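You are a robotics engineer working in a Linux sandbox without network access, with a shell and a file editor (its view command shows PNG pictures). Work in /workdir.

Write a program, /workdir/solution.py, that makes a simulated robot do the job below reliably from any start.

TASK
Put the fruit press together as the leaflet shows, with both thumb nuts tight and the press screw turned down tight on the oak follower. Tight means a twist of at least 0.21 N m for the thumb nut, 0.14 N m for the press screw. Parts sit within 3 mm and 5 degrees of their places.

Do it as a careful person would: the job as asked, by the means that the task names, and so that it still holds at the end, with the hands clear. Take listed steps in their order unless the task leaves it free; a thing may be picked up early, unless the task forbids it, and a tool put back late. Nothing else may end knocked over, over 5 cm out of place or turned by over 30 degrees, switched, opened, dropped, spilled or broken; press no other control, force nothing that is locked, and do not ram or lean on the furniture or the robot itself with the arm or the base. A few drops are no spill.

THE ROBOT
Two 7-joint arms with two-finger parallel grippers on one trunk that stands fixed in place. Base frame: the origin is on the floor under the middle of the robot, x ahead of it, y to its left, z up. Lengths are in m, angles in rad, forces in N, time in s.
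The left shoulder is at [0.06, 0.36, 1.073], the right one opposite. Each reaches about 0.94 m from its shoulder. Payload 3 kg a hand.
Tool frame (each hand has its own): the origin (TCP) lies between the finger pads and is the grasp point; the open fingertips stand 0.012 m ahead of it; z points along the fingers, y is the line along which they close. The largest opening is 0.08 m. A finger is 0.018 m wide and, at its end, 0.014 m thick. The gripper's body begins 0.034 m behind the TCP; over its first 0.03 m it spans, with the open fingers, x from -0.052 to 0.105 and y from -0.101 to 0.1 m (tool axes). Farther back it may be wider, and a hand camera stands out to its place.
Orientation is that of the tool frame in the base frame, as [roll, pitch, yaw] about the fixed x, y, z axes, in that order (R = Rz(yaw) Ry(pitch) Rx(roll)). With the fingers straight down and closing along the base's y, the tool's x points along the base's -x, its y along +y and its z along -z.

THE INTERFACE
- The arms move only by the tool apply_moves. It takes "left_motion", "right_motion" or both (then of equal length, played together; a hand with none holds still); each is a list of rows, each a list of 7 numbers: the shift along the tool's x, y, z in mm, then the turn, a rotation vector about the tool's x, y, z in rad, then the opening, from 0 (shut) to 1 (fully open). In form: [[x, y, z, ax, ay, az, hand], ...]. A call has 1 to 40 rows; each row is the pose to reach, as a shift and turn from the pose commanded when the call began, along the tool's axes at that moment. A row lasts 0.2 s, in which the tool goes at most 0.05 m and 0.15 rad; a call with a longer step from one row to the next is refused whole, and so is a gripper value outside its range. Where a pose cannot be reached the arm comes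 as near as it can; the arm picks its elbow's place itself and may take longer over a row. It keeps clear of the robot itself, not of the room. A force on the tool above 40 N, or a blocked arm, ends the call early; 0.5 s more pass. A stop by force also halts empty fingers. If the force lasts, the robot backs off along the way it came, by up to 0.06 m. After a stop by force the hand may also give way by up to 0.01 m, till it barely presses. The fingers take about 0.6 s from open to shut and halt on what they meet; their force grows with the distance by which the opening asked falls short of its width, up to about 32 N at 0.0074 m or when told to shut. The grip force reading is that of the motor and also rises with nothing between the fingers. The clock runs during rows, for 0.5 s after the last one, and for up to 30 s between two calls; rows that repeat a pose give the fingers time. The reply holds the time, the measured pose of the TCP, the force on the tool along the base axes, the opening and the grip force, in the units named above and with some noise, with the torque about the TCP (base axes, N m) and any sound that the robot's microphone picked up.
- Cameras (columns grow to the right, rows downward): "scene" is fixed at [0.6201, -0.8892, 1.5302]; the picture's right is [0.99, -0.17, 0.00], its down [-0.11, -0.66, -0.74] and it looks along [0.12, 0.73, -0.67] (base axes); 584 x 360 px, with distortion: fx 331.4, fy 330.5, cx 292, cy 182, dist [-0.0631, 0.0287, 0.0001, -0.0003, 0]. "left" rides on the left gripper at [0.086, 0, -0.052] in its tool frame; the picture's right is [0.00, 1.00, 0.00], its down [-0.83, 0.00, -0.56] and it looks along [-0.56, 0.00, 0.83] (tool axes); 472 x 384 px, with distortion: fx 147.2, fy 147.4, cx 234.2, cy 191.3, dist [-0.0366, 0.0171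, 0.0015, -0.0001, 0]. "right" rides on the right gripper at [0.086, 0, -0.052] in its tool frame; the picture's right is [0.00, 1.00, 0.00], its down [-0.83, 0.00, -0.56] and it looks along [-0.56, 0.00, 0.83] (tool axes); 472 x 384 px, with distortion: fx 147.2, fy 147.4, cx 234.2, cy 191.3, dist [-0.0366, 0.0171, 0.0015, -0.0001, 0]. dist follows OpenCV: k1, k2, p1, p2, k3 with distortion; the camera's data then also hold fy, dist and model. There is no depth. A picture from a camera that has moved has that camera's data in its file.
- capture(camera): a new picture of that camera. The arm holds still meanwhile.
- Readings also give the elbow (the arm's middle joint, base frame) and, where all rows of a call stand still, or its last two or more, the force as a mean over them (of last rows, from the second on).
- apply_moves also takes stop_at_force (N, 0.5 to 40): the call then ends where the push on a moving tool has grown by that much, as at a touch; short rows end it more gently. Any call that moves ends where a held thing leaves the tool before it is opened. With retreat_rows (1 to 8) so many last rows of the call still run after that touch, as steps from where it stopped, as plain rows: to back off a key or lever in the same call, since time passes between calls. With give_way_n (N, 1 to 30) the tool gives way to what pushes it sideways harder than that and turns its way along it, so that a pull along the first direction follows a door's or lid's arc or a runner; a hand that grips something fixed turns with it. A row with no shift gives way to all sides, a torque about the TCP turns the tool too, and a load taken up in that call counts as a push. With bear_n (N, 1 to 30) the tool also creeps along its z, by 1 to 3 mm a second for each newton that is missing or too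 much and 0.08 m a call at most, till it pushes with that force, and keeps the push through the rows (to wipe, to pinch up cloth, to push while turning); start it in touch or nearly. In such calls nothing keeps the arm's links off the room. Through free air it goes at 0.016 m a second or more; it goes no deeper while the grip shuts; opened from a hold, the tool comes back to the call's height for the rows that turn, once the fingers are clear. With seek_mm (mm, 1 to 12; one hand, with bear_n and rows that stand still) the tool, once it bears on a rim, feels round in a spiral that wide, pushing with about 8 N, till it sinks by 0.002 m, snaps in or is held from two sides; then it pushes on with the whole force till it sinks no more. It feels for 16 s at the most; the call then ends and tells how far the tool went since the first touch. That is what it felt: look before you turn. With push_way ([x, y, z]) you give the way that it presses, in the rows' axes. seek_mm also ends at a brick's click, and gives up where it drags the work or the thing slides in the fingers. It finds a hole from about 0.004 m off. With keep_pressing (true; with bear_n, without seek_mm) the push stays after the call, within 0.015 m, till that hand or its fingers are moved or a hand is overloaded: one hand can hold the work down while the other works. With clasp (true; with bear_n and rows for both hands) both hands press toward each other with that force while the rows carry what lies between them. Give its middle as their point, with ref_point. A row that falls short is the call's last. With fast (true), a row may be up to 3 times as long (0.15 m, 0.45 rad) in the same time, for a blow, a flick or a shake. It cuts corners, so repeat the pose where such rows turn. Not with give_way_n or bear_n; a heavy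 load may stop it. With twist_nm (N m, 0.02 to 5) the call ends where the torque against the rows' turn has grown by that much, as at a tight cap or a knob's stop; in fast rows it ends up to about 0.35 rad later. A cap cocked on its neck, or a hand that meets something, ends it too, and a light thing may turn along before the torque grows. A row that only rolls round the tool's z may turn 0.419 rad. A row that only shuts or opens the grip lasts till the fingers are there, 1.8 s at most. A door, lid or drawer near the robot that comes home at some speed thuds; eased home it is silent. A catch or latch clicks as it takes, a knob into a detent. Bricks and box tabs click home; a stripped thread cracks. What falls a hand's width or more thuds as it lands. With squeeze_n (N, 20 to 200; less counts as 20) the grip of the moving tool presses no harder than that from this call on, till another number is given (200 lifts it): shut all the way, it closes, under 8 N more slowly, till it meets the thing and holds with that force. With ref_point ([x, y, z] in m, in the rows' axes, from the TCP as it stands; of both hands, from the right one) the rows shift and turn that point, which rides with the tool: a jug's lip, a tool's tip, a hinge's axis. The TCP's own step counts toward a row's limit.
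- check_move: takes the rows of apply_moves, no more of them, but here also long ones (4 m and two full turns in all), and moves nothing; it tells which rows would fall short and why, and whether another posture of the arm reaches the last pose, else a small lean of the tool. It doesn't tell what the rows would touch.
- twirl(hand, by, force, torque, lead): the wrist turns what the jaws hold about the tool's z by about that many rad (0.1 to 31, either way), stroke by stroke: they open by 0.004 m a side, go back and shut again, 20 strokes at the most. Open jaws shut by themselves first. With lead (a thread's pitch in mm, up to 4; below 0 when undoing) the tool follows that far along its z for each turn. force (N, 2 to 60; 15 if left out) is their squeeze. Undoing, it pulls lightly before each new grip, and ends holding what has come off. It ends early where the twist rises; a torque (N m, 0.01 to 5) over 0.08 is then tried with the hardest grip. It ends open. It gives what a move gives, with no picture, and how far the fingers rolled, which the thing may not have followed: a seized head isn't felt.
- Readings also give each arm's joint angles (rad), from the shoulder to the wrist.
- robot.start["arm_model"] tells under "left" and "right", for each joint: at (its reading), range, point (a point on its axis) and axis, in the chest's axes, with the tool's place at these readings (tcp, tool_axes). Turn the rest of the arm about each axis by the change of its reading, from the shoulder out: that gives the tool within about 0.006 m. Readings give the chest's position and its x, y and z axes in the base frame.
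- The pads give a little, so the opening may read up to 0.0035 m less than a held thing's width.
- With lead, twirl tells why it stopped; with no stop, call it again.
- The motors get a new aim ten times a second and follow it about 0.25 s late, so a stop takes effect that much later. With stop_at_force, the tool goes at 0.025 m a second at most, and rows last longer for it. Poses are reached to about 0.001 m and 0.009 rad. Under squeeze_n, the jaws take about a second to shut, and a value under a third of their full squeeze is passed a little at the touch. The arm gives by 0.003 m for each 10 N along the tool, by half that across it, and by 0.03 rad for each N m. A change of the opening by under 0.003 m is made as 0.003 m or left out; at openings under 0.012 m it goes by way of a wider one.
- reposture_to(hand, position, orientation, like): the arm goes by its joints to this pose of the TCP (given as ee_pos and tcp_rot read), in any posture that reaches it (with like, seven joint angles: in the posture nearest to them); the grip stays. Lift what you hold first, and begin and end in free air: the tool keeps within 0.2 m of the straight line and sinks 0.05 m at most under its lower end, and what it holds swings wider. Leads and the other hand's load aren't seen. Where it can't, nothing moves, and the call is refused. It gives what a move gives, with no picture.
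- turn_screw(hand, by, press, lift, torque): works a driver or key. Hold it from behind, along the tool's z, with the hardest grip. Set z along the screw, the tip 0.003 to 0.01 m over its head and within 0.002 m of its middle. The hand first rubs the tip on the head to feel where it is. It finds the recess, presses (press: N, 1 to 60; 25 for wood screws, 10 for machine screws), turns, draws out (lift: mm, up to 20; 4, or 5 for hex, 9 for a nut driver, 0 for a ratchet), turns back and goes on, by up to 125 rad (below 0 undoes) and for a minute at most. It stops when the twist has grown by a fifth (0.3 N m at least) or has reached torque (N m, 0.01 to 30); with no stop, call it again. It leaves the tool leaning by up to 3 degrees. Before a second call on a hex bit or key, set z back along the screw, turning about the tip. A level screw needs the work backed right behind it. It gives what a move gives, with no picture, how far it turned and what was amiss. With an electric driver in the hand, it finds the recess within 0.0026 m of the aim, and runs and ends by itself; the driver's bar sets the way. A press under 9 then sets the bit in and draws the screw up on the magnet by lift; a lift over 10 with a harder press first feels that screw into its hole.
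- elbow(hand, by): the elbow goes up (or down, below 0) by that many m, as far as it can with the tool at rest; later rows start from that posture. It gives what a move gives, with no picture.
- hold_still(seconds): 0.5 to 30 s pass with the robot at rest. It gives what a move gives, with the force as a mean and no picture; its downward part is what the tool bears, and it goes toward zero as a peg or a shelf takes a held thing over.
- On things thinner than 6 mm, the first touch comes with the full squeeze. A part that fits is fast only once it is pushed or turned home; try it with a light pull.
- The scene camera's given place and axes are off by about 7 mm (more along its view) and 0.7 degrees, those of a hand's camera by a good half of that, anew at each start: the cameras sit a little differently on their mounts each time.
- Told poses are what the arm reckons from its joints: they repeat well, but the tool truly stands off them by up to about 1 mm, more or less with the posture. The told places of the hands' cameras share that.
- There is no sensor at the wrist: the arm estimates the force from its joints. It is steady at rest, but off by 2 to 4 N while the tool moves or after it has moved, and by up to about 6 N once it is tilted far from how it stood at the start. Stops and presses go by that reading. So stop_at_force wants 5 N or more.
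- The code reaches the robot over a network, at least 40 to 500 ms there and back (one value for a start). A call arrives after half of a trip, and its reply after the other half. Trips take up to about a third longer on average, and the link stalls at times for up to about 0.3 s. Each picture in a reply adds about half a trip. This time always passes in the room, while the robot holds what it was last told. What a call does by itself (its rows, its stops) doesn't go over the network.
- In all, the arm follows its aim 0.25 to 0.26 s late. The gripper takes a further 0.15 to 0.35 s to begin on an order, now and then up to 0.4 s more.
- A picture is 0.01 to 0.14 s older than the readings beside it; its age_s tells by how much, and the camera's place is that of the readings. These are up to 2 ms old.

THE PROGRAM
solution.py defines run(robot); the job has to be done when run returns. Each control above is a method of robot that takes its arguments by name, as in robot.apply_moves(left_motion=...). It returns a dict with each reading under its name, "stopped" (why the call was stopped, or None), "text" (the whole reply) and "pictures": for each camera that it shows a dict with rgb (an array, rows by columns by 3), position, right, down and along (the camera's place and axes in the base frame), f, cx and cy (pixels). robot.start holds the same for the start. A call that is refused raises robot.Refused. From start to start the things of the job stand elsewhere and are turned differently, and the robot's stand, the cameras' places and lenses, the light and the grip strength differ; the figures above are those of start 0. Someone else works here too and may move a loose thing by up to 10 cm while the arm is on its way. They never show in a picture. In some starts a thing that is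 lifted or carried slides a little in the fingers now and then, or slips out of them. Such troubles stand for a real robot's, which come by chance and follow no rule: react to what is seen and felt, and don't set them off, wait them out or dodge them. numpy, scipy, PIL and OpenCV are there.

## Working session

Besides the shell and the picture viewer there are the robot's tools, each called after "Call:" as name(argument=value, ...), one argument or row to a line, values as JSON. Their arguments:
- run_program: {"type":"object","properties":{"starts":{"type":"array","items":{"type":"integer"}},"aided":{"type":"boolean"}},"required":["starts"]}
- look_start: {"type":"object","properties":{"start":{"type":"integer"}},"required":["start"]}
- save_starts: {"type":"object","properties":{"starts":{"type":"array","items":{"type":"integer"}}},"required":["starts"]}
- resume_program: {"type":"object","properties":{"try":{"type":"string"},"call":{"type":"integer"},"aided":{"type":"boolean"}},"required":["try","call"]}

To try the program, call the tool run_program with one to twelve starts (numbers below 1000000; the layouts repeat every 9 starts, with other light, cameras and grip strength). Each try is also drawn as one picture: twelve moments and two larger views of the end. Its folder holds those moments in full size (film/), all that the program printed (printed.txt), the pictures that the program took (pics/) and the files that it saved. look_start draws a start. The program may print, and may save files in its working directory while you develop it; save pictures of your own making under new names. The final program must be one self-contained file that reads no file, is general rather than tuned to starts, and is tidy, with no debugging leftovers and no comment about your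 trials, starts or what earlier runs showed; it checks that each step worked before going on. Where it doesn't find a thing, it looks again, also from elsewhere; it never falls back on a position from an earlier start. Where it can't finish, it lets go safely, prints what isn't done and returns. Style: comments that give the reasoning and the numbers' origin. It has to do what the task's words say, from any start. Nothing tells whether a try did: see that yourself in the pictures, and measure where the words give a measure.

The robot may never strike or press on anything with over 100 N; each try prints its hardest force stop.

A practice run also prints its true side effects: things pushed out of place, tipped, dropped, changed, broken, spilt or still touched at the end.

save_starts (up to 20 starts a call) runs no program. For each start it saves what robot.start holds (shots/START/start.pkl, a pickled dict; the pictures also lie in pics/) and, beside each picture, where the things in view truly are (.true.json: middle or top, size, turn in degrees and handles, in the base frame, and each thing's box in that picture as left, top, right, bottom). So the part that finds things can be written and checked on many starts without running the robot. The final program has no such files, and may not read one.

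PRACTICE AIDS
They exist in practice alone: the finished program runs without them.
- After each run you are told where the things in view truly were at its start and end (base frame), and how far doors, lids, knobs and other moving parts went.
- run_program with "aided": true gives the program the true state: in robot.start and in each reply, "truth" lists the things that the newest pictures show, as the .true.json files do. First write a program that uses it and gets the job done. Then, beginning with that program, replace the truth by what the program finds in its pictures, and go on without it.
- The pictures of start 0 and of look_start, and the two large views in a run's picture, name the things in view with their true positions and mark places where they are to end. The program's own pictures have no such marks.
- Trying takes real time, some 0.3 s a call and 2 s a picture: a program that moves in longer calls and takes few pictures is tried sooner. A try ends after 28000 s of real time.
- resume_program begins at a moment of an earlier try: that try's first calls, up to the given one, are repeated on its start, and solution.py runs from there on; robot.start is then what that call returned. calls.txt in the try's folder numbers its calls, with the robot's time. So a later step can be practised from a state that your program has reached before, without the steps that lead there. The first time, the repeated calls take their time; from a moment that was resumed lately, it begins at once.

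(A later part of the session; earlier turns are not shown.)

View /workdir/tmp/b.png

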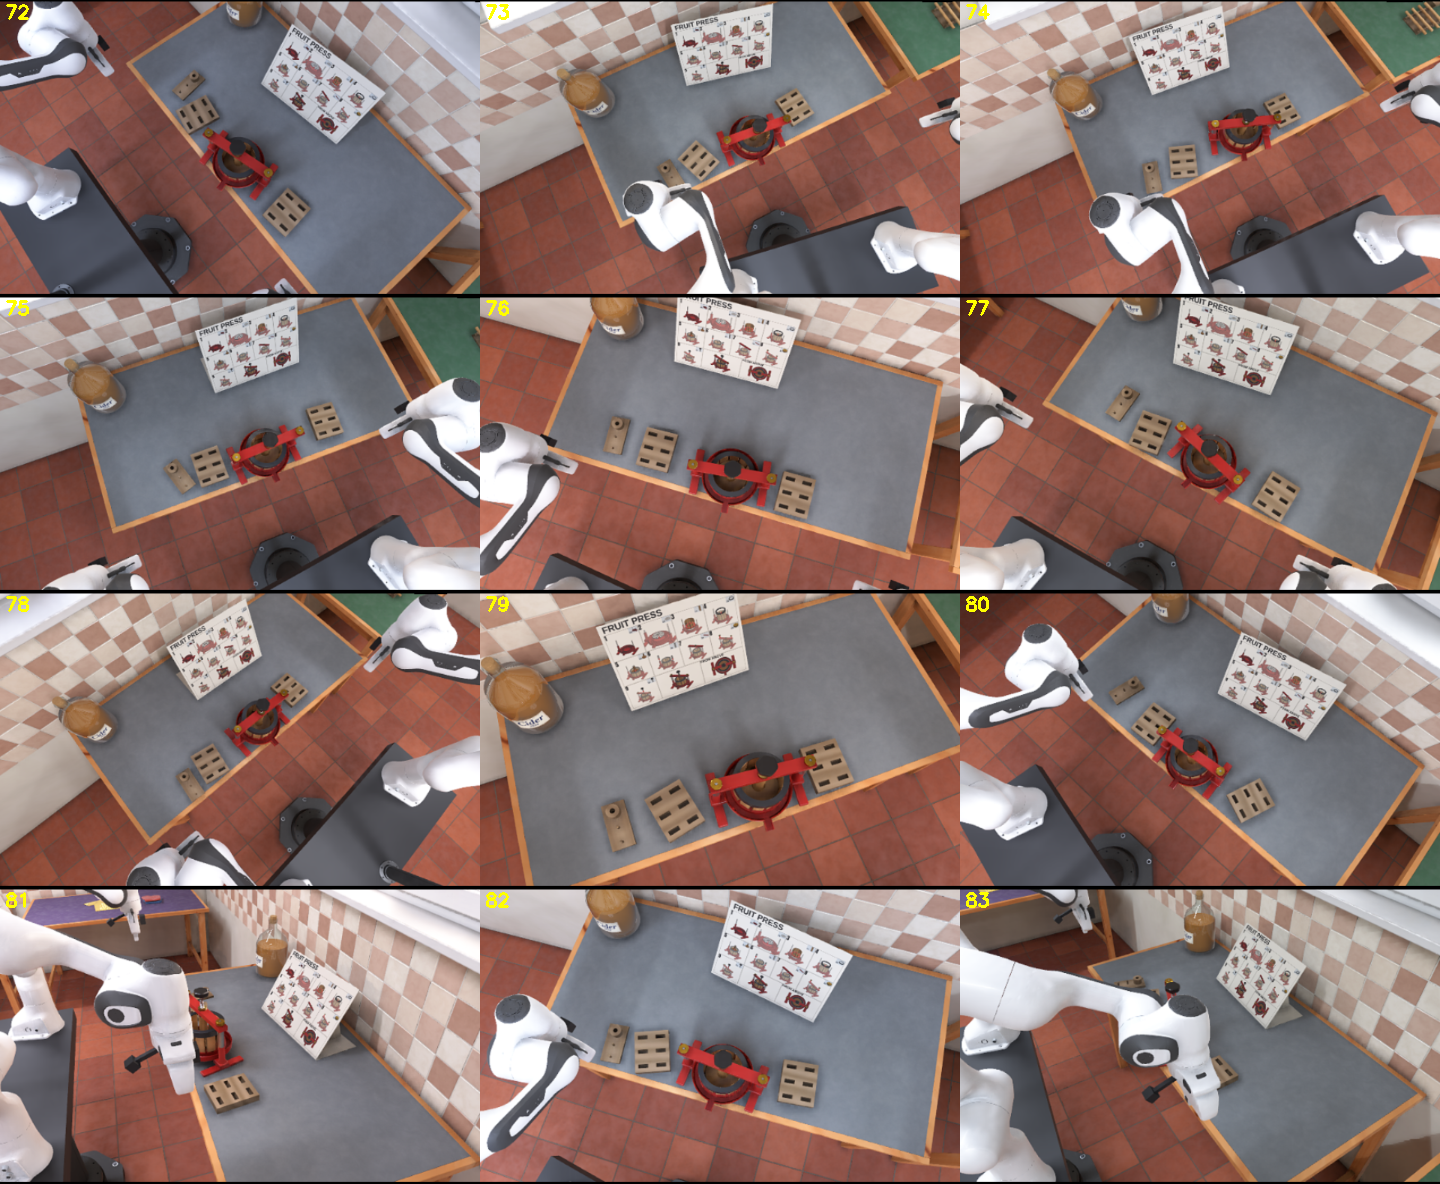

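View /workdir/tmp/a.png

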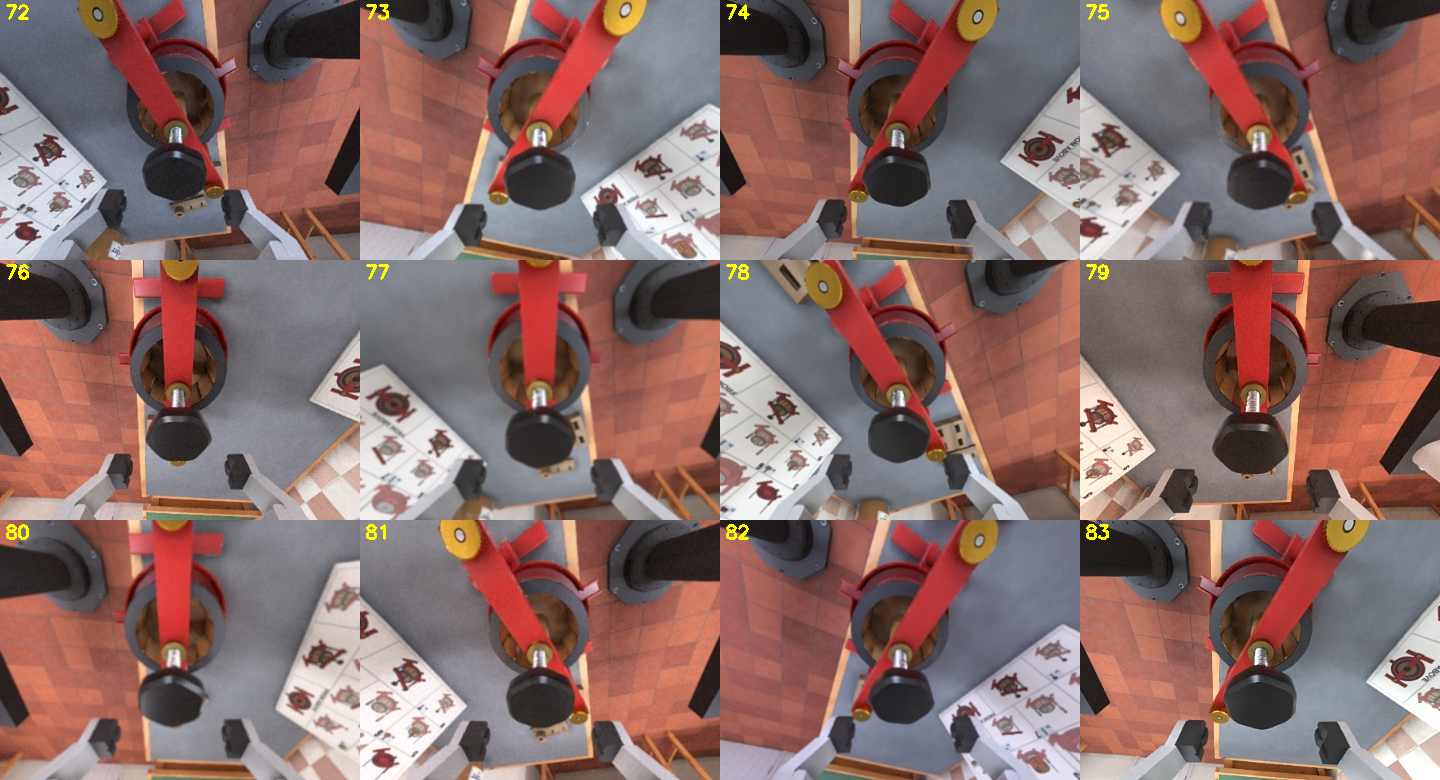

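```bash
cd /workdir; cmp solution.py runs/043_start83/solution.py && echo identical; python3 -c "import solution; print(callable(solution.run))"; grep -H . runs/043_*/printed.txt runs/034_*/printed.txt | sed 's#runs/##; s#/printed.txt##'
```

```text
identical
True
043_start73:put in stave 3 of 11: the stave slipped out of the fingers
043_start73:put in follower 1 of 1: the follower has been moved
043_start73:put in press screw 1 of 1: the press screw slipped out of the fingers
043_start75:put in thumb nut 2 of 2: the thumb nut slipped out of the fingers
043_start77:put in stave 6 of 11: the stave slipped out of the fingers
043_start77:tighten thumb nut 1 of 2: the thumb nut is not tight on its seat
043_start77:tighten thumb nut 2 of 2: the thumb nut is not tight on its seat
043_start77:tighten thumb nut 2 of 2: the thumb nut is not tight on its seat
043_start78:tighten thumb nut 2 of 2: the thumb nut is not tight on its seat
043_start78:tighten thumb nut 2 of 2: the thumb nut is not tight on its seat
043_start79:tighten thumb nut 1 of 2: the thumb nut is not tight on its seat
043_start79:tighten thumb nut 2 of 2: the thumb nut is not tight on its seat
043_start80:put in stave 9 of 11: the stave slipped out of the fingers
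043_start80:put in sleeve 1 of 2: the sleeve slipped out of the fingers
043_start82:put in stave 1 of 11: the stave slipped out of the fingers
043_start82:put in hoop 1 of 1: the hoop has been moved
034_start60:put in stave 9 of 11: the stave slipped out of the fingers
034_start60:put in sleeve 2 of 2: the sleeve slipped out of the fingers
034_start60:put in thumb nut 1 of 2: the thumb nut has been moved
034_start60:tighten thumb nut 2 of 2: the thumb nut is not tight on its seat
034_start61:tighten thumb nut 1 of 2: the thumb nut is not tight on its seat
034_start62:tighten thumb nut 1 of 2: the thumb nut is not tight on its seat
034_start67:put in stave 3 of 11: the stave slipped out of the fingers
034_start68:put in crossbar 1 of 1: the crossbar has been moved
034_start70:put in stave 3 of 11: the stave slipped out of the fingers
```

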